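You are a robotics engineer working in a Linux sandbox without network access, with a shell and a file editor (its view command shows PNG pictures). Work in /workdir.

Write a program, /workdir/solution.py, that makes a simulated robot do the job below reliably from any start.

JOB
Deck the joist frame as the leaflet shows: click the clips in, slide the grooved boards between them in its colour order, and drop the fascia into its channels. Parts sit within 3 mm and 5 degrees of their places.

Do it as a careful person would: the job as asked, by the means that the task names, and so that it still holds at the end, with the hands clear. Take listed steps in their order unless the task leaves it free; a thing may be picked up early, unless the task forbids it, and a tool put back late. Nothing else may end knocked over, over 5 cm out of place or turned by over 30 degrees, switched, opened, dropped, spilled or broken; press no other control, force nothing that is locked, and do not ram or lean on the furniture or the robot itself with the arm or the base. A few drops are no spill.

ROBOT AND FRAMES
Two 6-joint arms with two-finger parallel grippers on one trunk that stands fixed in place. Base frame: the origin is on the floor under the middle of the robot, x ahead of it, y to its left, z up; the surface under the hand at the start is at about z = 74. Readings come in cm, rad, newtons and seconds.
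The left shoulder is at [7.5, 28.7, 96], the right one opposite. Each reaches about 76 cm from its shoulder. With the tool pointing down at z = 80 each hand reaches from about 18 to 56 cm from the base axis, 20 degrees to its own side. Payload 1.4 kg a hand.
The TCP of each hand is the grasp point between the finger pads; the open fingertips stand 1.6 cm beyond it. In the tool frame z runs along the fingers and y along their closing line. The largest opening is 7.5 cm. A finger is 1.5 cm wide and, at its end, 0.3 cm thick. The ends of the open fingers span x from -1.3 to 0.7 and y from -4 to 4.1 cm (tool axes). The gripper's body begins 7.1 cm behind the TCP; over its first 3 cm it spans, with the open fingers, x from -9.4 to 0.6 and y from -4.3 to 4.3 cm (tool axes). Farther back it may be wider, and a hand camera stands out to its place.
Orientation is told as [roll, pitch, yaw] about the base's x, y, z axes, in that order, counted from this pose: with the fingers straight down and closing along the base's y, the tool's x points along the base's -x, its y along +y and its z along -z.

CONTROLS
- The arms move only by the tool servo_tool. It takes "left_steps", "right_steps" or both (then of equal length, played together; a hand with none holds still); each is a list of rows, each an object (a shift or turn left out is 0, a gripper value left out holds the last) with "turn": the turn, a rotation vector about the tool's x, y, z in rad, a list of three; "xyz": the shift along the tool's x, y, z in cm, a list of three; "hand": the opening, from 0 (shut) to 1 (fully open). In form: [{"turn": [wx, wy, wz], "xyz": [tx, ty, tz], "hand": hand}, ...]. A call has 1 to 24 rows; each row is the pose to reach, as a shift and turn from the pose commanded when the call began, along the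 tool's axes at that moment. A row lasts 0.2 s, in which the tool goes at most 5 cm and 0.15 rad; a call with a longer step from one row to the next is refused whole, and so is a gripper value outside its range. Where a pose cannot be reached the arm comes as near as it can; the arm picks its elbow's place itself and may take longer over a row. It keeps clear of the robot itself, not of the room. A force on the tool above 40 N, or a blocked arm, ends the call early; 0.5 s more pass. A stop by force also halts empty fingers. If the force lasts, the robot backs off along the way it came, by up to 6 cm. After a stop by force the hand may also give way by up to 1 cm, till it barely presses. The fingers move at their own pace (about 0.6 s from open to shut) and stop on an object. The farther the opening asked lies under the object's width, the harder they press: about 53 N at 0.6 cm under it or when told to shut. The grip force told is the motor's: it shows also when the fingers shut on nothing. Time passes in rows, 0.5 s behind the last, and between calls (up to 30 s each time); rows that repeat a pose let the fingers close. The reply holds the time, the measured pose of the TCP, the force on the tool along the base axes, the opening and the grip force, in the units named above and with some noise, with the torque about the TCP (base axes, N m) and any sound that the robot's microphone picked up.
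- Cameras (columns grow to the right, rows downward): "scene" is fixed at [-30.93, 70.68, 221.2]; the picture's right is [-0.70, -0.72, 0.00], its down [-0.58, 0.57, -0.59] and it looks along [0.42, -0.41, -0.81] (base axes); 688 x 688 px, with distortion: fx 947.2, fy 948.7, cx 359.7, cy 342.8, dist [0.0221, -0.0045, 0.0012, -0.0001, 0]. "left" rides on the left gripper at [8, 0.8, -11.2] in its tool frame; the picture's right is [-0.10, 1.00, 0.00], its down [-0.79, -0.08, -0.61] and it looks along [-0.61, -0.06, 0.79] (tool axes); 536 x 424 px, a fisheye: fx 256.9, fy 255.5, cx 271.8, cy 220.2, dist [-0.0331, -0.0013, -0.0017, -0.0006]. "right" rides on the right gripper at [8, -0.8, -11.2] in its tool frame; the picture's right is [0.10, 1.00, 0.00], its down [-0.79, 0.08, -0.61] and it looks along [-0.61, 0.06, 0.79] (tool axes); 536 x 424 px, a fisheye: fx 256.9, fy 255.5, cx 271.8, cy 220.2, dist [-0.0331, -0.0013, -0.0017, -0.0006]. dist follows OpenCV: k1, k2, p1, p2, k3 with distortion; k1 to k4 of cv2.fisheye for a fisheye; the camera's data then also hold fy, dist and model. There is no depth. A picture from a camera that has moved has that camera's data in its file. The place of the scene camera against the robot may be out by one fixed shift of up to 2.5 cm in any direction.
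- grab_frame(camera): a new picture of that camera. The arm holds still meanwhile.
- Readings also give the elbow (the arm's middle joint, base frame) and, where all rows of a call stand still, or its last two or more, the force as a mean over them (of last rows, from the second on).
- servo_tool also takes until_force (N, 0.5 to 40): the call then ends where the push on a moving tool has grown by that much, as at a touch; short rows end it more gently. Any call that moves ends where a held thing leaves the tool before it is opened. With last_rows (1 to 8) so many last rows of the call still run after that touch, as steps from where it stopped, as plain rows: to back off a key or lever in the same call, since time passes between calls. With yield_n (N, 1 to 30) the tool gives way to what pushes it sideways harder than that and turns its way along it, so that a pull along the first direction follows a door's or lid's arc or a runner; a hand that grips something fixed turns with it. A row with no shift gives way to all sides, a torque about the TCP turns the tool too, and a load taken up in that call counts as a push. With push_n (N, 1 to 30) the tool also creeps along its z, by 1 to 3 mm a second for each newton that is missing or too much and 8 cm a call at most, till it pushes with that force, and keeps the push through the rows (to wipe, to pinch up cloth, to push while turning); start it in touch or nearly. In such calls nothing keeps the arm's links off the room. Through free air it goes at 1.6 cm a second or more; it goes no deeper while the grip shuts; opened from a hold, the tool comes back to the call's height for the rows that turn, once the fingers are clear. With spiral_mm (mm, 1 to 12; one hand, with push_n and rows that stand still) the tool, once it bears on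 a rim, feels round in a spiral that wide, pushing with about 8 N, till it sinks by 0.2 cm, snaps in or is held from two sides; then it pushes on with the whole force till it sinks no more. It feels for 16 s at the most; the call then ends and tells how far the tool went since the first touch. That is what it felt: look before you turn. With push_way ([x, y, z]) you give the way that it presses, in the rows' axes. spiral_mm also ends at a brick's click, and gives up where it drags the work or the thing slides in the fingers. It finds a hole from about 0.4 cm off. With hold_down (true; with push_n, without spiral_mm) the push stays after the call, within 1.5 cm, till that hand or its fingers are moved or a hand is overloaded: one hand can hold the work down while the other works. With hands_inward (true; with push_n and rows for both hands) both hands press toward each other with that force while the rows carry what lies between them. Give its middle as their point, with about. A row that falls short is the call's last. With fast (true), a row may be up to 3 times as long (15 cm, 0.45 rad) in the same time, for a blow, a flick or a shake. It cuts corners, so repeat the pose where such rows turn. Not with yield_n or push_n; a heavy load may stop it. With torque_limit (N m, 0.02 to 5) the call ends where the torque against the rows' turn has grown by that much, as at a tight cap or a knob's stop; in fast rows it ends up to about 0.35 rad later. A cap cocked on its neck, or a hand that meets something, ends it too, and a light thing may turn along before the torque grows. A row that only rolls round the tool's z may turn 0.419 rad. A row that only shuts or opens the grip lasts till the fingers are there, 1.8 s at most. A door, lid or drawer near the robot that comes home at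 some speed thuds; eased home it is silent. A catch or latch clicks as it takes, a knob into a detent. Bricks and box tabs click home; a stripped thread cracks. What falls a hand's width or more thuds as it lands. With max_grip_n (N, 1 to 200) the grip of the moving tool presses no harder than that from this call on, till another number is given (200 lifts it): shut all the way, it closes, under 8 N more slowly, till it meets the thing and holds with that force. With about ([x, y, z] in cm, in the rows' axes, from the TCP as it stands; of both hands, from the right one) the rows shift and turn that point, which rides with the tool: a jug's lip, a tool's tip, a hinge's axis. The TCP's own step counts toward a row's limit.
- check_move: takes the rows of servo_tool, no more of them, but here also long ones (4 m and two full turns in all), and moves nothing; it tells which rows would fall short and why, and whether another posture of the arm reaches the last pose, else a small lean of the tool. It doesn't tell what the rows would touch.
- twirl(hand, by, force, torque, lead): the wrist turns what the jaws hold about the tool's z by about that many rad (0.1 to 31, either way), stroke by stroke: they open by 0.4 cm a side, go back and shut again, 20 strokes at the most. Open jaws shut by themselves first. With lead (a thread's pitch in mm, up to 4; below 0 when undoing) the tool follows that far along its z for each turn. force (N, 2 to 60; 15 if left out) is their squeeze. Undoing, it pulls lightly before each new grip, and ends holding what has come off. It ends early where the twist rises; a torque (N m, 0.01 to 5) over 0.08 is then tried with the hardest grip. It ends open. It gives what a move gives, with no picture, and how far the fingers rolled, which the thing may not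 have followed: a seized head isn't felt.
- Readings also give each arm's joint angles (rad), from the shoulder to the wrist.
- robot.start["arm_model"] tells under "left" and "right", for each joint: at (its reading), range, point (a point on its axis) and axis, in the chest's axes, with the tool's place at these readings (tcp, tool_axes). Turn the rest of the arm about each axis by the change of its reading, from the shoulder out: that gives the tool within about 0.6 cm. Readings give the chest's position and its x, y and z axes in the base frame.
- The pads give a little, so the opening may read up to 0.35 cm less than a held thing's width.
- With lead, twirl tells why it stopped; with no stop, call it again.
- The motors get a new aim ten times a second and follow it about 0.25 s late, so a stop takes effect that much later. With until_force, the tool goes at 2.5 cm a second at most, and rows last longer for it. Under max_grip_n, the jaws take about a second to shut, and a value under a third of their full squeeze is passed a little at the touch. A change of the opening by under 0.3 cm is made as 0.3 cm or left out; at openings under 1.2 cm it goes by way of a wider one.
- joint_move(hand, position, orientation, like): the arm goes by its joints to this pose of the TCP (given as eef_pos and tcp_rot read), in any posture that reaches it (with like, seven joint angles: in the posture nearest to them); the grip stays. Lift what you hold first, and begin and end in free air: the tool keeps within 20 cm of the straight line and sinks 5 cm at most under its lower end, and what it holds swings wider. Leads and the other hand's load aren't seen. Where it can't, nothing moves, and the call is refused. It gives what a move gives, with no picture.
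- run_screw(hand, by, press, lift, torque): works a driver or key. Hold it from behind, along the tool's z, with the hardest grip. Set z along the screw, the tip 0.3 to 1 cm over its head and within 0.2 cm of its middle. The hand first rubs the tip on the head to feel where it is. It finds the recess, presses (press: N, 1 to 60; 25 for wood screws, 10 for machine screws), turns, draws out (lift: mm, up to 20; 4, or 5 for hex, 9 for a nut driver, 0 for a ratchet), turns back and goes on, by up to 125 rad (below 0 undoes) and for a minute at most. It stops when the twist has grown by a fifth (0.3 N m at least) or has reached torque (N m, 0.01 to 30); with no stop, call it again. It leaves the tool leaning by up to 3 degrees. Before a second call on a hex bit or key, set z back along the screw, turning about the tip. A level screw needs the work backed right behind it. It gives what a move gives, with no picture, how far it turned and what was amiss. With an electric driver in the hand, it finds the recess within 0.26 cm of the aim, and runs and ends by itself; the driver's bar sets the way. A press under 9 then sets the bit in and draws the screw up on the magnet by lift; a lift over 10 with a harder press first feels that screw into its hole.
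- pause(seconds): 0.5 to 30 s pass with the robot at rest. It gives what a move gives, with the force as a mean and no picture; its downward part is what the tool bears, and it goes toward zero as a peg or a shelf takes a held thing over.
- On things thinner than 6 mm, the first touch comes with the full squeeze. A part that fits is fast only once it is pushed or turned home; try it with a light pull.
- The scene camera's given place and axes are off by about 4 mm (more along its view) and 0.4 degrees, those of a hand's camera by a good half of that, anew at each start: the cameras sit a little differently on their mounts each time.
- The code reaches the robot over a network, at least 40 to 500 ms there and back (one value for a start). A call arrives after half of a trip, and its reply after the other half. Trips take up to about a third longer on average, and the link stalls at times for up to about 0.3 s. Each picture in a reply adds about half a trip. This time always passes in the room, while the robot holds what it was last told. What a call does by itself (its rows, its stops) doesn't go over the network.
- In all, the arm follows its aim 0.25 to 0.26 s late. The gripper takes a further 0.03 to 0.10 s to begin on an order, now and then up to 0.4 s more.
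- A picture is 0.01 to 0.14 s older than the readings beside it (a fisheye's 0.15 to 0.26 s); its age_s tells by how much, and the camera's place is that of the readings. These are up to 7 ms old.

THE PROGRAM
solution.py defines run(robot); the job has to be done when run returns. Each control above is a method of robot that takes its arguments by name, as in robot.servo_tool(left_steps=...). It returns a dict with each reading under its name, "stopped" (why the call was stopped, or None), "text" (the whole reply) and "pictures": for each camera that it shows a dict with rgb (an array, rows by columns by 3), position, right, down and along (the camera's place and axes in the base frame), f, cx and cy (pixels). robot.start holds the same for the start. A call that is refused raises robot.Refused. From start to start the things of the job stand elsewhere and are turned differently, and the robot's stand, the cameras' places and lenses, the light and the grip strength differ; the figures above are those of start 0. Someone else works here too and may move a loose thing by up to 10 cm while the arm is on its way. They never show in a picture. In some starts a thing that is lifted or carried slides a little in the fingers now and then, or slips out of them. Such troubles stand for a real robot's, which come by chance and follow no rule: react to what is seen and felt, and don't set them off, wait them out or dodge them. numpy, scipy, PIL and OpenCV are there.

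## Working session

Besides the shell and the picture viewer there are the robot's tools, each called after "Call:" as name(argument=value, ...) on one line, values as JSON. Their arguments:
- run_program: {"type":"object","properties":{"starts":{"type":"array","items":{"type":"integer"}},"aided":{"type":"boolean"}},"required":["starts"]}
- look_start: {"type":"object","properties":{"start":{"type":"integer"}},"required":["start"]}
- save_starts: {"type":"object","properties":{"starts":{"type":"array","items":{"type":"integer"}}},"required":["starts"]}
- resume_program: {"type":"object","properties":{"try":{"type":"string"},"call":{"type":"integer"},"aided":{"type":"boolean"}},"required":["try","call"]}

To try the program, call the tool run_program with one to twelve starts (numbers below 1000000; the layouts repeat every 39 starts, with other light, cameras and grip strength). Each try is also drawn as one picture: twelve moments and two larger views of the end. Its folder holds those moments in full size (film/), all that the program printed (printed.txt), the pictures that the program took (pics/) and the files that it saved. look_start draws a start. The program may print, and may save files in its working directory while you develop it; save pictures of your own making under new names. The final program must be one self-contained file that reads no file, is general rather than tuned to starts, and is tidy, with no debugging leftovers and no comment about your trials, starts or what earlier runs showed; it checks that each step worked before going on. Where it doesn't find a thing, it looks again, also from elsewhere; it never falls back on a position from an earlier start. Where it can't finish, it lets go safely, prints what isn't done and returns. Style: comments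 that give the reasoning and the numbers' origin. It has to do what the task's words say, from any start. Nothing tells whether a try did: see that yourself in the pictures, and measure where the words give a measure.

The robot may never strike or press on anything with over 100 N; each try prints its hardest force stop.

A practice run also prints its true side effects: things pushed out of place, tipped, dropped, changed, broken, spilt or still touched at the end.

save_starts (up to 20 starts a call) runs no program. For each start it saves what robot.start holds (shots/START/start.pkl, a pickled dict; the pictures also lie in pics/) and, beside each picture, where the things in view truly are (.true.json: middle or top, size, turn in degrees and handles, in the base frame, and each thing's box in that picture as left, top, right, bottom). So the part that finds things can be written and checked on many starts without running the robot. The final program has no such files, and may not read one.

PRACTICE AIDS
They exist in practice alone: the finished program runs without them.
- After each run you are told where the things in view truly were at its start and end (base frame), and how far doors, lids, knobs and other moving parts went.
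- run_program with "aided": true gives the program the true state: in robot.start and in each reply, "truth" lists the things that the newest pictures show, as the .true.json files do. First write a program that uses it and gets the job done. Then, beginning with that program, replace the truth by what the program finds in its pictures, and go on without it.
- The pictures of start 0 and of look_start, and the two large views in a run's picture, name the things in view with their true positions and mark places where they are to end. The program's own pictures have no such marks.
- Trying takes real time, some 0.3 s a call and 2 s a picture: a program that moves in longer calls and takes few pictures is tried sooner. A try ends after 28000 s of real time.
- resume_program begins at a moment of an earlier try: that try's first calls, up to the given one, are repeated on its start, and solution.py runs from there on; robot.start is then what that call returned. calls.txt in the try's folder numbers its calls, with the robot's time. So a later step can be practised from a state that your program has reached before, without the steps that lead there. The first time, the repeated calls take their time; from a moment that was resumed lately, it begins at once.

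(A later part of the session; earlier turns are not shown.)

View /workdir/v/a.png

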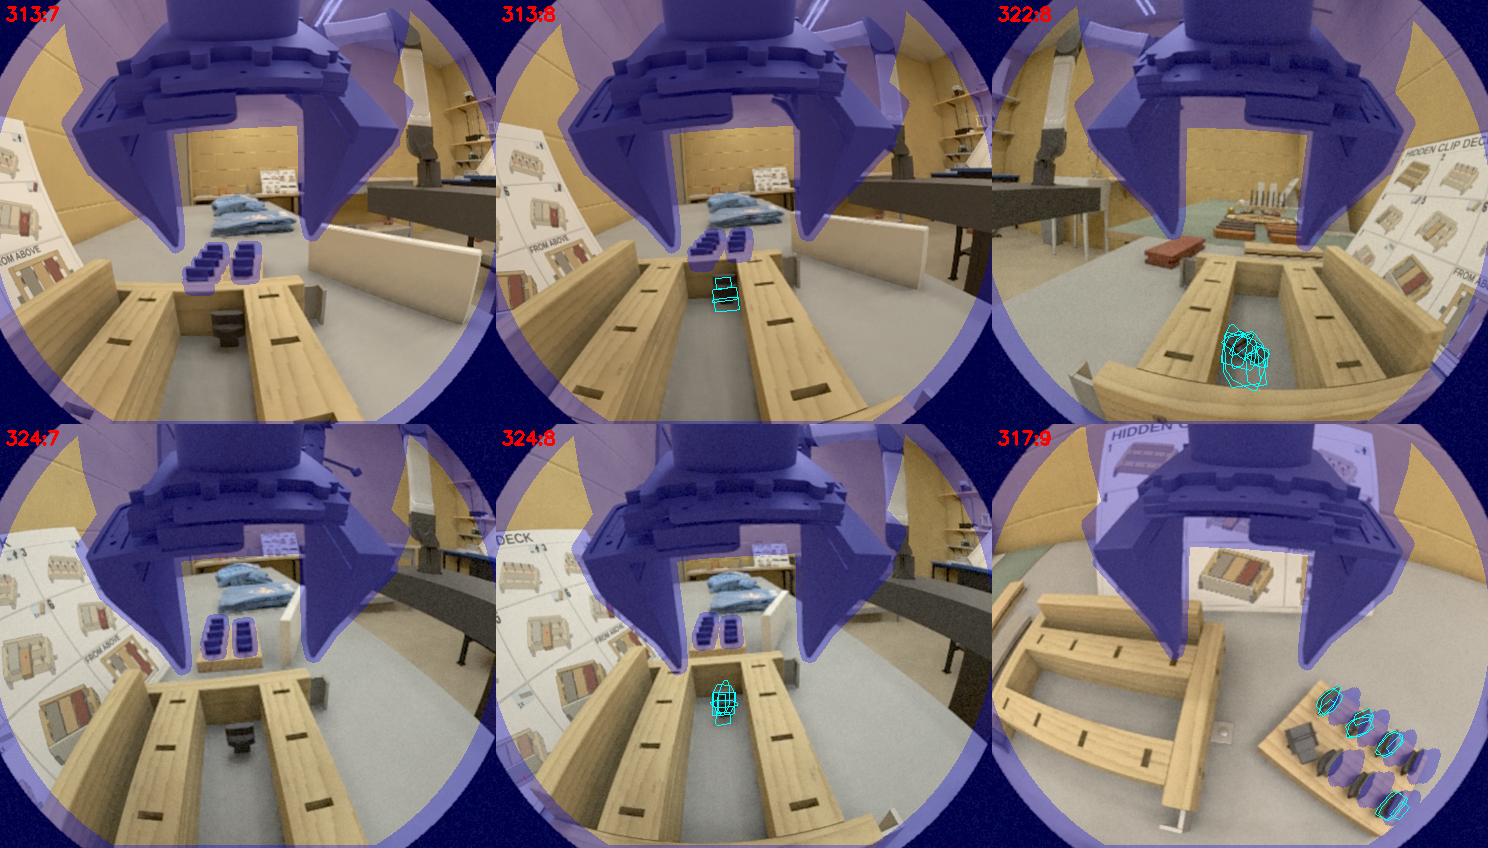

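```bash
cd /workdir && cp -r src src_058 && wc -l src/* && cat src/62_strays.py
```

```text
     5 src/00_head.py
   102 src/10_geom.py
   344 src/20_vision.py
   190 src/30_parts.py
   302 src/40_hand.py
   305 src/50_room.py
   220 src/60_clips.py
   275 src/62_strays.py
    82 src/65_watch.py
   259 src/70_porter.py
   280 src/75_boards.py
   114 src/78_fallen.py
   139 src/80_fascia.py
    40 src/85_job.py
    37 src/89_dev.py
  2694 total
# ---------------------------------------------------------------------------
# A clip that has fallen
# ---------------------------------------------------------------------------

WAIST = shift(z=1.24)  # amid a clip's wings; a fallen clip's pose is told by this point
CLIP_POINTS = np.vstack(CLIP_PARTS) - WAIST[:3, 3]
PINCH = shift(-0.2, 0, 1.1)  # where the pads hold a waist, 7 mm from their tips (tool axes)
# A clip rests upright, flat on its tenon and a wing's tip, or on an end. Tipped lengthwise, it rights itself from 23 degrees.
RESTS = [spin(), spin(roll=74), spin(roll=-74), spin(pitch=90), spin(pitch=-90)]
UPRIGHTS = [spin(), spin(pitch=12), spin(pitch=-12)]


def clip_colour(view):
    """Log brightness, and how far each pixel has a clip's colour: dark, and less yellow than wood in the shade."""
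    green, red, yellow = np.moveaxis(cv2.GaussianBlur(shade(view.colour), (0, 0), 0.8), -1, 0)
    yellow = yellow - 0.3 * np.maximum(-1.2 - green, 0)  # its darkest sides take on the wood's glow
    return green, np.clip((-0.3 - green) / 0.25, 0, 1) * np.clip((0.32 - yellow) / 0.1, 0, 1) * (red < 0.35)


def dark_spots(sights, within):
    """Places at which each (view, camera) shows a clip's colour, darker than anything 2.6 cm round it; the plainest first."""
    ring = (abs(norm(np.mgrid[-7:8, -7:8], axis=0) - 2.6 / CELL) < 0.6).astype(np.uint8)
    heights = TABLE + np.arange(1, 10, 0.8)
    merits = np.ones((len(heights), *GRID.shape[:2])) * within
    for view, camera in sights:
        image = np.dstack(clip_colour(view)) * view.free[..., None]
        for merit, height in zip(merits, heights):
            green, own = cv2.split(cv2.GaussianBlur(view.from_above(image, camera, height)[0], (0, 0), 1.3))
            merit *= np.clip(cv2.erode(green, ring) - green, 0, 0.6) * own
    while merits.max() > 0.15 ** len(sights):
        level, *cell = np.unravel_index(merits.argmax(), merits.shape)
        print('   spot', GRID[tuple(cell)], heights[level], merits.max() ** (1 / len(sights)))  #DBG
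        yield np.r_[GRID[tuple(cell)], heights[level]]
        merits[:, norm(GRID - GRID[tuple(cell)], axis=2) < 3] = 0


def edge_flux(view, distance):
    """An image whose sum over a region is the length of its outline that lies on steps from black to brighter.

    That is the divergence of the steps' directions. Other colours within the region count against it.
    """
    free = view.shows(distance * view.rays(np.indices(view.free.shape)[::-1].reshape(2, -1).T)).reshape(view.free.shape)
    green, own = clip_colour(view)
    slope = np.array(np.gradient(green))
    slope *= cv2.dilate(own, np.ones((5, 5))) * free / (norm(slope, axis=0) + 0.04)
    return np.gradient(slope[0], axis=0) + np.gradient(slope[1], axis=1) + (0.12 * own - 0.1) * free


def match_clip(sights, guess, slack):
    """The pose in which a clip's silhouettes best fit these sights, and the share of their outlines that lies on edges.

    Poses are drawn from the slack (cm, degrees), then ever closer round the best ones.
    """
    # What hides a clip is at least its own half length nearer.
    fluxes = [edge_flux(view, norm((guess - camera)[:3, 3]) - 1.5) for view, camera in sights]
    ends = np.cumsum([len(part) for part in CLIP_PARTS])[:-1]
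    spread, draw, best = np.repeat([slack[0], np.radians(slack[1])], 3), np.random.default_rng(0).normal, guess[None]
    for most, count, keep in ((np.inf, 4000, 100), (0.3, 2500, 40), (0.15, 1500, 10), (0.07, 800, 4), (0.03, 400, 1)):  # cm and rad
        steps = draw(size=(count, 6)) * np.minimum(spread, most)
        tries = np.vstack([best, [nudged(T, step) for T, step in zip(itertools.cycle(best), steps)]])
        merits, outlines = np.zeros((2, len(tries)))
        for (view, camera), flux in zip(sights, fluxes):
            seen = inv(camera) @ tries
            pixels = view.project(CLIP_POINTS @ seen[:, :3, :3].transpose(0, 2, 1) + seen[:, None, :3, 3])
            for k, flat in enumerate(np.clip(np.round(pixels), 0, np.array(flux.shape[::-1]) - 1).astype(np.int32)):
                (left, top), (right, bottom) = flat.min(0), flat.max(0) + 1
                mask = np.zeros((bottom - top, right - left), np.uint8)
                for part in np.split(flat - (left, top), ends):
                    cv2.fillConvexPoly(mask, cv2.convexHull(part), 1)
                merits[k] += (mask * flux[top:bottom, left:right]).sum()
                outlines[k] += cv2.arcLength(cv2.convexHull(flat), True) + 1
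        order = np.argsort(-merits)[:keep]
        best = tries[order]
    print(f'   match {merits[order[0]] / outlines[order[0]]:.2f} {show(best[0])} tilt {tilt(best[0]):.0f}')  #DBG
    LOG[-1].setdefault('fits', []).append((best[0], [camera for _, camera in sights]))  #DBG
    return best[0], merits[order[0]] / outlines[order[0]]


def cheapest(options, extra, bound=np.inf):
    """Of (cost, *option) tuples, the cheapest with its `extra` added. That is slow to reckon, but never negative."""
    best = (bound, None)
    for cost, *option in sorted(options, key=lambda option: option[0]):
        if cost < best[0]:
            best = min(best, (cost + extra(*option), option), key=lambda pair: pair[0])
    return best


def awkwardness(tool):
    """What this attitude of the hand costs close over the table: beyond these leans its body or its camera touches."""
    lean = np.degrees(np.arctan2(-tool[2, 0], -tool[2, 2]))
    return ((lean - 10) / 30) ** 2 + 10 * abs(tool[2, 1]) if -42 < lean < 49 and abs(tool[2, 1]) < 0.35 else np.inf


@functools.lru_cache
def hand_surface(mirror, gap):
    """Points (tool axes) along the fingers' edges, and every 2 cm or less through the body, the wrist and the camera."""
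    points = [np.linspace(a, b, 6) for _, lines in finger_lines(mirror, gap) for line in lines for a, b in zip(line, line[1:])]
    return np.vstack(points + [corners([np.linspace(a, b, 2 + int((b - a) / 2)) for a, b in box]) for box in hand_boxes(gap)[2:]])


class Gleaner:
    """Finds a fallen clip, stands it up on the table by its waist if need be, and takes it by its fin."""

    def __init__(self, room):
        self.room = room
        self.spot = None                # about where the clip is
        self.grips = {}                 # the (hand, lean) pairs that can set it, with their costs
        self.hand = self.held = self.askew = None  # while it is held by its waist
        self.barred = []                # (hand, tool pose) that did not get hold of it

    def sight(self, hand):
        room, view = self.room, hand.look()
        room.sight_frame(hand, view)
        to_camera = inv(hand.camera)
        standing = [room.frame @ shift(*slot) for slot in room.parked + room.clicked]
        standing += [room.holder.T @ shift(*seat) for seat in room.holder.seats if room.holder.T is not None]
        for T, part in itertools.product(standing, CLIP_PARTS[1:]):
            view.cover(apply(to_camera @ T, part), 3)
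        view.blocks = [(to_camera @ room.frame, [grown(box, 0.15) for box in FRAME_SOLIDS + CHANNEL_BOXES])]
        LOG[-1].update(camera=hand.camera, free=view.free.copy(), frame=room.frame)  #DBG
        return view, hand.camera

    def leeway_cost(self, hand, T, gap):
        """What it costs the arm to come down to this pose, and more the nearer the hand is to anything."""
        room, cost = self.room, hand.strain(T)
        if cost == np.inf or hand.off_body(T, gap) < 1:
            return np.inf
        points = apply(shift(z=0.7) @ T, hand_surface(hand.mirror, round(gap, 1)))  # lifted off what the clip lies on
        boxes = [(room.frame, box) for box in FRAME_SOLIDS + CHANNEL_BOXES + room.fittings() + [LEAFLET_BOX]]
        boxes += [(thing.T, box) for thing in room.loose if thing.T is not None for box in [thing.box] + thing.solids]
        gaps = np.min([points[:, 2] - TABLE] + [distance_to_box(points, *box) for box in boxes], 0)
        spare = (gaps - 0.08 * norm(points - T[:3, 3], axis=1)).min()  # the wrist may be 5 degrees off
        return cost + hand.strain(shift(z=5) @ T) / 2 + 5 * max(0, 0.6 - spare) if spare > -0.1 else np.inf

    def overlook(self, spot):
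        """Two sights of this spot, 8 cm apart and from where the frame hides least of the table round it."""
        room, options = self.room, []
        floor = apply(inv(room.frame), (*spot[:2], TABLE + 1)) + corners([(-2, 0, 2), (-1, 1), [0]])
        for hand, lean, yaw in itertools.product(room.hands, (-10, 5, 20, 35, 48), range(-90, 91, 30)):
            # The spot is then 24 cm from the camera, and clear of the fingers in its picture.
            tools = [shift(y=aside) @ tool_at(spot, lean, yaw) @ inv(pose(hand.mount[:3, 3] + (-4, 0, 24))) for aside in (-4, 4)]
            hidden = np.mean([behind(floor, (inv(room.frame) @ T @ hand.mount)[:3, 3], FRAME_SOLIDS) for T in tools])
            options.append((30 * hidden + abs(lean) / 20 + abs(yaw) / 60, hand, tools))
        cost, option = cheapest(options, lambda hand, tools: sum(self.leeway_cost(hand, shift(z=-2) @ T, FULL_GAP) for T in tools) / 2)
        if option is None:
            return []
        print('OVERLOOK', spot, cost, option[0].side, show(option[1][0] @ pose(R=DOWN)))  #DBG
        return [room.travel(option[0], T, FULL_GAP) or self.sight(option[0]) for T in option[1]]

    def locate(self):
        """The clip's pose. It is sought where it fell, then between the joists and all round the frame."""
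        room = self.room
        table = np.dstack([GRID, np.full(GRID.shape[:2], TABLE)])
        within = distance_to_box(table, room.frame, grown(BENCH, 3)) == 0
        for box in CHANNEL_BOXES:  # they are dark inside
            within &= distance_to_box(table, room.frame, box) > 0.5
        elsewhere = [(0, -6), (0, 6), (-17, 0), (-15, -24), (2, -24), (-5, -40), (-15, 24), (2, 24)]
        spots = [self.spot, *sorted(apply(room.frame, [(x, y, 1 - FRAME_HEIGHT) for x, y in elsewhere]), key=lambda p: norm(p - self.spot))]
        for spot in spots:
            for _ in range(2):  # what shows at the pictures' edges gets a closer look
                sights = self.overlook(spot)
                found = itertools.islice(dark_spots(sights, within), 4 if sights else 0)
                T, share = max((match_clip(sights, pose(p), (0.6, 180)) for p in found), key=lambda fit: fit[1], default=(None, 0))
                if share > 0.5 and norm((T[:3, 3] - spot)[:2]) < 7:
                    return self.at_rest(T)
                if share < 0.25:
                    break
                spot = T[:3, 3]
        raise Setback('the fallen clip is nowhere to be seen')

    def at_rest(self, T):
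        """Pictures leave its tilt and height uncertain, so a clip that nearly rests on what is under it is taken to do so."""
        room, rest = self.room, max(RESTS, key=lambda rest: rest[2, :3] @ T[2, :3])
        boxes = [(room.frame, box) for box in FRAME_SOLIDS] + [(thing.T, thing.box) for thing in room.loose if thing.T is not None]
        floor = max([TABLE] + [place[2, 3] + top for place, (x, y, (_, top)) in boxes if distance_to_box(T[:3, 3], place, (x, y, (top, 9))) == 0])
        resting = shift(*T[:2, 3], floor - apply(rest, CLIP_POINTS)[:, 2].min()) @ spin(yaw=heading(T @ inv(rest))) @ rest
        return resting if rest[2, :3] @ T[2, :3] > 0.9 and abs((resting - T)[2, 3]) < 0.8 else T

    def holds(self, T):
        """(Cost, hand, tool pose, opening, whether askew) of the holds on a clip in this pose.

        By its fin it can go to its slot; each time that it has to be set down before that counts 10.
        The fingers' backs slope by 18 degrees, so rolled by that much they go straight down along a wall.
        """
        leans, rolls = (-33, -28, -15, 0, 10, 20, 30, 38, 45), (0, -18, 18)
        for ((hand, lean), cost), flip, roll in itertools.product(self.grips.items() if tilt(T) < 40 else (), (0, 180), rolls):
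            place = T @ spin(roll, 0, flip) @ inv(WAIST)
            yield cost + abs(roll) / 3, hand, clip_grasp(place, lean), CLIP_GAP, False
        # Its ends are 2.6 cm apart and its wings' tips 1.9 cm.
        for hand, (turn, gap), lean in itertools.product(self.room.hands, ((0, 4), (90, 3.3), (180, 4), (270, 3.3)), leans):
            if abs((T @ spin(yaw=turn))[2, 0]) < 0.35:
                tool = tool_at(T[:3, 3], lean, heading(T @ spin(yaw=turn)) + 90) @ inv(PINCH)
                later = min(10, *(awkwardness(upright @ inv(T) @ tool) for upright in UPRIGHTS))
                yield 10 + awkwardness(tool) + later, hand, tool, gap, False
        # Met askew, it turns between the pads as they shut.
        for yaw, roll, lean in itertools.product(range(-90, 91, 30), rolls, leans[2:-1]):
            tool = pose(T[:3, 3] + abs(roll) / 40 * UP) @ spin(roll, 0, heading(self.room.frame) + yaw) @ tool_at((0, 0, 0), lean) @ inv(PINCH)
            across = apply(inv(tool) @ T, CLIP_POINTS)[:, 1]
            for hand in self.room.hands:
                yield 25 + awkwardness(tool), hand, tool @ shift(y=(across.min() + across.max()) / 2), np.ptp(across) + 1.1, True

    def best_hold(self, T, bound=np.inf):
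        def extra(hand, tool, gap, _):
            return self.leeway_cost(hand, tool, gap) + 8 * sum(other is hand and norm((T - tool)[:3]) < 1.5 for other, T in self.barred)

        return cheapest(self.holds(T), extra, bound)

    def pick(self, T, hand, tool, gap, askew):
        """Take the clip, steering by its picture wherever that shows it."""
        self.barred.append((hand, tool))
        held, high = inv(tool) @ T, max(4, CLEAR + 1 - tool[2, 3])
        self.room.travel(hand, hand.drawn_in(shift(z=high) @ tool), gap, height=CLEAR + 4)
        for above, slack in ((high, 1.2), (2.5, 0.5), (1.8, 0.3)):
            hand.settle(shift(z=above) @ T @ inv(held), 0.25, 2, 0.4)
            seen, share = match_clip([self.sight(hand)], T, (slack, 4))
            if share > 0.7:  # one picture tells the direction well, but not the distance
                eye, ray = hand.camera[:3, 3], (seen - hand.camera)[:3, 3]
                T = pose(eye + ray * (T[2, 3] - eye[2]) / ray[2], T[:3, :3])
        hand.settle(T @ inv(held), 0.2, 2, 0.25)
        hand.grip(0)
        if not 0.35 < hand.gap < (0.9 if gap == CLIP_GAP else 4.4):
            hand.grip(max(gap, hand.gap + 1))
            hand.slide(high * UP, pace=1.5)
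            raise Setback('the fingers missed the fallen clip')
        self.hand, self.held, self.askew = hand, pose((inv(hand.pose) @ T)[:3, 3] * (1, 0, 1), held[:3, :3]), askew
        hand.load, hand.cargo = min(hand.gap, 0.6), np.zeros((0, 3))  # it may yet turn and leave the fingers closer
        hand.slide(high * UP, pace=1.5)

    def unload(self):
        """Set a clip that is held by its waist on the free table, in the pose from which it is easiest to go on."""
        room, hand = self.room, self.hand
        if not (hand and hand.load):
            return
        spots = apply(room.frame, corners([range(-22, 12, 4), range(-36, 37, 4), [-FRAME_HEIGHT]]))
        spots = spots[np.min([distance_to_box(spots, *obstacle) for obstacle in room.obstacles(None)], 0) > 5]
        rests = [(awkwardness(rest @ inv(self.held)) + 10 * (tilt(rest) > 45), rest) for rest in UPRIGHTS + RESTS[1:] if not self.askew]
        rests.append((20, pose(R=(self.barred[-1][1] @ self.held)[:3, :3])))  # as it lay
        options = [(cost + 0.05 * norm(spot - room.frame[:3, 3]), pose(spot - apply(rest, CLIP_POINTS)[:, 2].min() * UP) @ spin(yaw=yaw) @ rest)
                   for cost, rest in rests if cost < np.inf for spot in spots for yaw in range(0, 360, 30)]

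        def extra(T):  # its next hold counts with what it costs beyond a good one
            cost = self.leeway_cost(hand, T @ inv(self.held), hand.gap + 1.4)
            return cost + max(0, self.best_hold(T, 25)[0] - (1 if tilt(T) < 45 else 13)) if cost < np.inf else cost

        cost, option = cheapest(options, extra)
        if option is None:
            raise Setback('there is no room to set the clip down')
        tool, self.spot = option[0] @ inv(self.held), option[0][:3, 3]
        print('PUT', cost, show(inv(room.frame) @ option[0]), '|', show(tool @ pose(R=DOWN)))  #DBG
        room.travel(hand, shift(z=5) @ tool, height=CLEAR + 4)
        for above in (2, 1):
            room.sight_frame(hand, hand.look())
            hand.settle(shift(z=above) @ tool, 0.5, 2, 0.3, 0.02, self.held)
        hand.slide((((tool - hand.pose) @ self.held)[2, 3] - 0.4) * UP, pace=0.4)
        hand.grip(hand.gap + 1.4)
        hand.slide(6 * UP, pace=1)
        self.barred = []

    def recover(self, grips):
        """Gives the hand that ends up holding the clip by its fin, the clip's pose in its axes, and where it took it."""
        self.grips = grips
        for _ in range(5):
            T = self.locate()
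            self.spot, (cost, hold) = T[:3, 3], self.best_hold(T)
            if hold is None:
                raise Setback('no hand gets at the fallen clip')
            print('!GLEAN', apply(inv(self.room.frame), T[:3, 3]).round(), round(tilt(T)), round(cost), hold[0].side, round(hold[2], 1), hold[3], Rotation.from_matrix(hold[1][:3, :3] @ DOWN).as_euler('xyz', True).round(), [round(t['tilt']) for t in LOG[-1]['truth'] or [] if 'deck clip' in t['name'] and norm(t['centre'] - T[:3, 3]) < 2])  #DBG
            self.pick(T, *hold)
            if hold[2] == CLIP_GAP:
                self.hand = None
                return hold[0], between_pads(self.held @ inv(WAIST)), hold[1]
            self.unload()
        raise Setback('the fallen clip does not stay upright')
```

```bash
cd /workdir && cat src/60_clips.py && cat x18.py
```

```text
# ---------------------------------------------------------------------------
# Clips
# ---------------------------------------------------------------------------

# The fingertips pinch the fin just above the wings, which end 1.34 cm up, and a little before its middle.
CLIP_GRIP, CLIP_GAP = (-0.35, 0, 1.5), 1.7
CLIP_LEANS = range(10, 55, 5)
SLOTS = [(x, y) for x in (JOIST_X, -JOIST_X) for y in SLOT_YS]  # the leaflet's order: far joist first
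# The tenon has about a millimetre of play, as much as the arm's aim strays. After a miss, aim off by that.
AIMS_OFF = np.array([(0, 0), (0.12, 0), (0.18, 0), (0.1, 0.1), (0.1, -0.1), (-0.05, 0)])


def clip_grasp(place, lean, above=0.0):
    return place @ shift(z=above) @ tool_at(CLIP_GRIP, lean) @ inv(FINGERTIP)


def between_pads(T):
    """A held thing's pose in tool axes as the pads leave it: centred, and turned about the closing line only."""
    return shift(T[0, 3], 0, T[2, 3]) @ spin(pitch=np.degrees(np.arctan2(T[0, 2], T[2, 2])))


def facing_away(T):
    """Of a symmetric thing's two headings, the one that points away from the robot."""
    return T @ spin(yaw=180) if T[0, 0] < 0 else T


class Clipper:
    """Takes clips from the holder by their fins and clicks them into the joists."""

    def __init__(self, room):
        self.room = room
        self.hand = self.held = self.origin = self.target = None
        self.gleaner, self.patience = Gleaner(room), 0
        self.failures = []  # (hand, slot) for each clip that did not click, and (hand, seat) for each that would not come out

    def slot_pose(self, slot):
        return self.room.frame @ shift(*slot)

    def seat_pose(self, seat):
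        return facing_away(self.room.holder.T @ shift(*seat))

    def grips(self, spot):
        """The (hand, lean) pairs that can stand over this slot or seat and at it, with what each costs."""
        room, costs = self.room, {}
        place, on = (self.slot_pose(spot), 'frame') if spot in SLOTS else (self.seat_pose(spot), room.holder)
        for hand, lean in itertools.product(room.hands, CLIP_LEANS):
            low = clip_grasp(place, lean)
            if room.clearance(hand, low, CLIP_GAP, [on]) > 1.2 and hand.reaches(low) and hand.reaches(shift(z=3.5) @ low) and \
                    (on == 'frame' or room.in_sight(hand, shift(z=1.5) @ low, on, on.T) > 0.75):
                # Much lean flattens the camera's view, a stretched arm is soft, and far across it crowds the other.
                costs[hand, lean] = abs(lean - 28) / 10 + hand.strain(low) + 0.1 * max(0, hand.mirror * place[1, 3] - 5)
                if on == 'frame':  # the robot judges the command, which a press takes far back towards its body
                    pressed = hand.as_true(hand.bent(hand.as_read(low), (inv(low) @ place)[:3, 3], [24])[0])
                    costs[hand, lean] += max(0, 1.5 - hand.off_body(pressed, 0))
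                else:  # an arm that reaches far swerves as it rises, and drags the holder
                    costs[hand, lean] += 0.5 * max(0, norm(low[:3, 3] - hand.arm.pivots[1]) - 58)
                costs[hand, lean] += 4 * self.failures.count((hand, spot))
        return costs

    def route(self, slot):
        """The next hop (source, hand, lean, target) of a clip on its way to this slot.

        Where no hand reaches both ends, the clip is first stood loose in a free slot, there to be taken anew.
        """
        room = self.room
        free = {s: self.grips(s) for s in SLOTS if s not in room.clicked}
        if not room.parked:
            room.find(room.holder)
        sources = {s: self.grips(s) for s in room.parked or room.holder.seats}

        def hops(first, second):
            return [(first[grip] + second[grip], grip) for grip in first if grip in second]

        options = []
        for source, grips in sources.items():
            options += [(cost, source, *grip, slot) for cost, grip in hops(grips, free[slot])]
            for relay in free:
                onward = [cost for cost, _ in hops(free[relay], free[slot])]
                if relay != slot and relay not in room.parked and onward:
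                    extra = min(onward) + (5 if relay[0] == slot[0] else 9)
                    options += [(cost + extra, source, *grip, relay) for cost, grip in hops(grips, free[relay])]
        if not options:
            raise Setback('no hand can bring a clip to its slot')
        return min(options, key=lambda option: option[0])[1:]

    def take(self, spot, hand, lean):
        """Pull a clip out of the holder or a slot, and note its pose in tool axes."""
        room, parked = self.room, spot in SLOTS

        def place():
            return self.slot_pose(spot) @ shift(z=0.1) if parked else self.seat_pose(spot)

        def sight():
            return room.need_frame(hand, hand.look()) if parked else room.sight(hand, room.holder)

        room.travel(hand, hand.drawn_in(clip_grasp(place(), lean, 4 if parked else 5)), CLIP_GAP)
        sight()
        # Line up 0.8 cm over the fin's top, then come down astride it.
        for _ in range(2):
            hand.settle(clip_grasp(place(), lean, 1.8), 0.15, above=0.3)
            sight()
            if norm((clip_grasp(place(), lean) - hand.pose)[:2, 3]) < 0.25:
                break
        hand.settle(clip_grasp(place(), lean), 0.25, 3, 0.2)
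        print('  grasp off', show(inv(place()) @ hand.pose @ FINGERTIP))  #DBG
        hand.grip(0)
        self.hand, stock = hand, room.parked if parked else room.holder.seats
        stock.remove(spot)
        if not 0.35 < hand.gap < 0.9:
            self.let_go(hand)
            raise Setback('the fingers missed the fin')
        self.held, self.origin = between_pads(inv(hand.pose) @ place()), hand.pose
        print('  held', show(self.held), 'tip', show(inv(self.held) @ FINGERTIP))  #DBG
        hand.load, hand.cargo = hand.gap, np.zeros((0, 3))
        low = hand.aim
        hand.slide(3 * UP, pace=0.9, rest=0)
        if (hand.pose - self.origin)[2, 3] < CLIP_TENON:  # pulled further, it would take the holder along
            hand.follow([low], pace=0.9)
            self.let_go(hand)
            stock.append(spot)
            self.failures.append((hand, spot))
            raise Setback('the clip binds in its seat')

    def let_go(self, hand):
        hand.grip(CLIP_GAP)
        hand.slide(3 * UP - hand.pose[:3, 2], pace=1.5)

    def sight_held(self, place):
        """Picture of frame and held clip: corrects the hand and the clip's pose in it, and gives that from this place."""
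        hand = self.hand
        view, guess = hand.look(), inv(hand.mount) @ self.held
        fit = refine(view, silhouette(view, guess, CLIP_PARTS), guess, (0.12, 0.03, 0.12, 0.5, 2, 0.5), (5, 3, 2, 2))
        print(f'   clip {fit.share:.2f}/{fit.count} moved {show(inv(guess) @ fit.T)}')  #DBG
        if fit.share > 0.6:
            self.held = hand.mount @ fit.T
        view.cover(apply(inv(hand.mount) @ self.held, corners(CLIP_BOX)), 2)
        self.room.need_frame(hand, view)
        return self.offset(place)

    def offset(self, place):
        print('  clip at', show(inv(place) @ self.hand.pose @ self.held))  #DBG
        return (inv(place) @ self.hand.pose @ self.held)[:3, 3]

    def strain(self, slot):
        """What it costs the arm to hold its clip over this slot."""
        return self.hand.strain(self.slot_pose(slot) @ shift(z=3) @ inv(self.held), 0.5)

    def set(self, slot, click):
        """Stand the held clip in a slot, and push it home if it is to stay there."""
        room, hand = self.room, self.hand
        room.travel(hand, hand.drawn_in(self.slot_pose(slot) @ shift(z=4.5) @ inv(self.held)), height=CLEAR + 4)
        self.sight_held(self.slot_pose(slot))
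        if self.strain(slot) == np.inf:  # only this picture tells how the wrist stands over there
            return
        hover = shift(z=CLIP_TENON + 0.45) @ inv(self.held)
        aim, swerve = hand.aimed_off(self.slot_pose(slot) @ hover, self.held, 0), 0
        for aim_off in AIMS_OFF:
            place = self.slot_pose(slot) @ shift(*(aim_off - 0.7 * swerve))
            for _ in range(4):
                hand.come_down(aim)
                off = self.sight_held(place)
                aim = hand.aimed_off(place @ shift(z=CLIP_TENON + 0.45) @ inv(self.held), self.held, 0.02)
                if norm(off[:2] / (0.12, 0.09)) < 1 and off[2] < CLIP_TENON + 0.9:
                    break
            # Unclicked, the clip stands 0.2 cm high. On the rim, this command makes a push of about 5 N.
            hand.slide(-(off[2] + 0.1) * UP, pace=0.5)
            landed = self.offset(place)
            if landed[2] < 0.7:
                break
            swerve = (landed - off)[:2]  # it will do much the same next time
            print('! rim')  #DBG
            hand.slide(2.5 * UP, pace=1, rest=0)
        else:
            raise Setback('the clip does not find its slot')
        hand.sounds.clear()
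        for force in (22, 30):  # it takes 15 to 18 N
            if click and 'snap' not in hand.sounds:
                hand.press(self.held[:3, 3], force)
        self.let_go(hand)
        (room.clicked if 'snap' in hand.sounds else room.parked).append(slot)

    def fetch(self, slot):
        """Get a clip into a hand. A lost one comes first, lest it be in the way; after two setbacks it waits for the last slot."""
        room, gleaner = self.room, self.gleaner
        stock = room.parked + room.holder.seats
        if len(stock + room.clicked) < len(SLOTS) and gleaner.spot is None:
            gleaner.spot, self.patience = np.r_[self.hand.pose[:2, 3], TABLE + 1], 2
        if gleaner.spot is not None and (self.patience > 0 or not stock):
            self.patience, self.hand, grips = self.patience - 1, None, {}
            for free in (s for s in SLOTS if s not in room.clicked + room.parked):
                for grip, cost in self.grips(free).items():
                    grips[grip] = min(grips.get(grip, np.inf), cost + 5 * (free != slot))
            self.hand, self.held, self.origin = gleaner.recover(grips)
            self.target, gleaner.spot = slot, None
        else:
            source, hand, lean, self.target = self.route(slot)
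            print('HOP', source, hand.side, lean, self.target)  #DBG
            self.take(source, hand, lean)

    def fit(self, slot):
        for _ in range(5):
            if not (self.hand and self.hand.load):
                self.fetch(slot)
            if self.target in self.room.parked or self.strain(self.target) == np.inf:
                self.target = min((s for s in SLOTS if s not in self.room.clicked + self.room.parked), key=self.strain)
            self.set(self.target, self.target == slot)
            if slot in self.room.clicked:
                self.failures = []
                return
            if self.target == slot:
                self.failures.append((self.hand, slot))
        raise Setback('the clip does not click')

    def put_back(self):
        if self.hand and self.hand.load:
            self.room.travel(self.hand, shift(z=4) @ self.origin, height=CLEAR + 4)
            self.hand.settle(shift(z=1) @ self.origin)
            self.let_go(self.hand)


def drop(c, slot, frac, height):
    room = c.room
    source, hand, lean, target = c.route(slot); c.take(source, hand, lean)
    a = hand.pose; b = c.slot_pose(target) @ shift(z=4.5) @ inv(c.held); b = shift(4 * (frac > .7) * (1 if target[0] < 0 else -1)) @ b
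    T = between(a, b, frac); T[2, 3] = height
    before = between(a, b, max(0, frac - .1)); before[2, 3] = height
    room.travel(hand, before, height=height); hand.load = None
    hand.send([hand.as_read(between(before, T, p)) for p in (.25, .5, .75, 1)], 3.5); hand.grip(3.5)
def job(room):
    room.survey(); n = int(os.getcwd().split('_start')[-1]); rng = np.random.default_rng(n); c = Clipper(room)
    for slot, frac in zip(SLOTS[4:], rng.permutation([1, rng.uniform(.4, .9), rng.uniform(0, .3)])):
        try: drop(c, slot, frac, 88 if frac > .3 else rng.uniform(83, 87))
        except Setback as e: print('!drop', e); continue
        c.hand.look(); t0 = room.left.robot.t
        print('!DROP', [(apply(inv(room.frame), t['centre']).round(), round(t['tilt'])) for t in LOG[-1]['truth'] if t['name'] == 'black deck clip' and min(abs(t['centre'][2] - z) for z in (76.6, 79.6)) + t['tilt'] > .3])
        persist(room, functools.partial(c.fit, slot), c.gleaner, 3)
        print('!->', c.gleaner.spot is None and slot in room.clicked, round(room.left.robot.t - t0))
        if c.gleaner.spot is not None: break
def run(robot): dev_run(robot, job)
```

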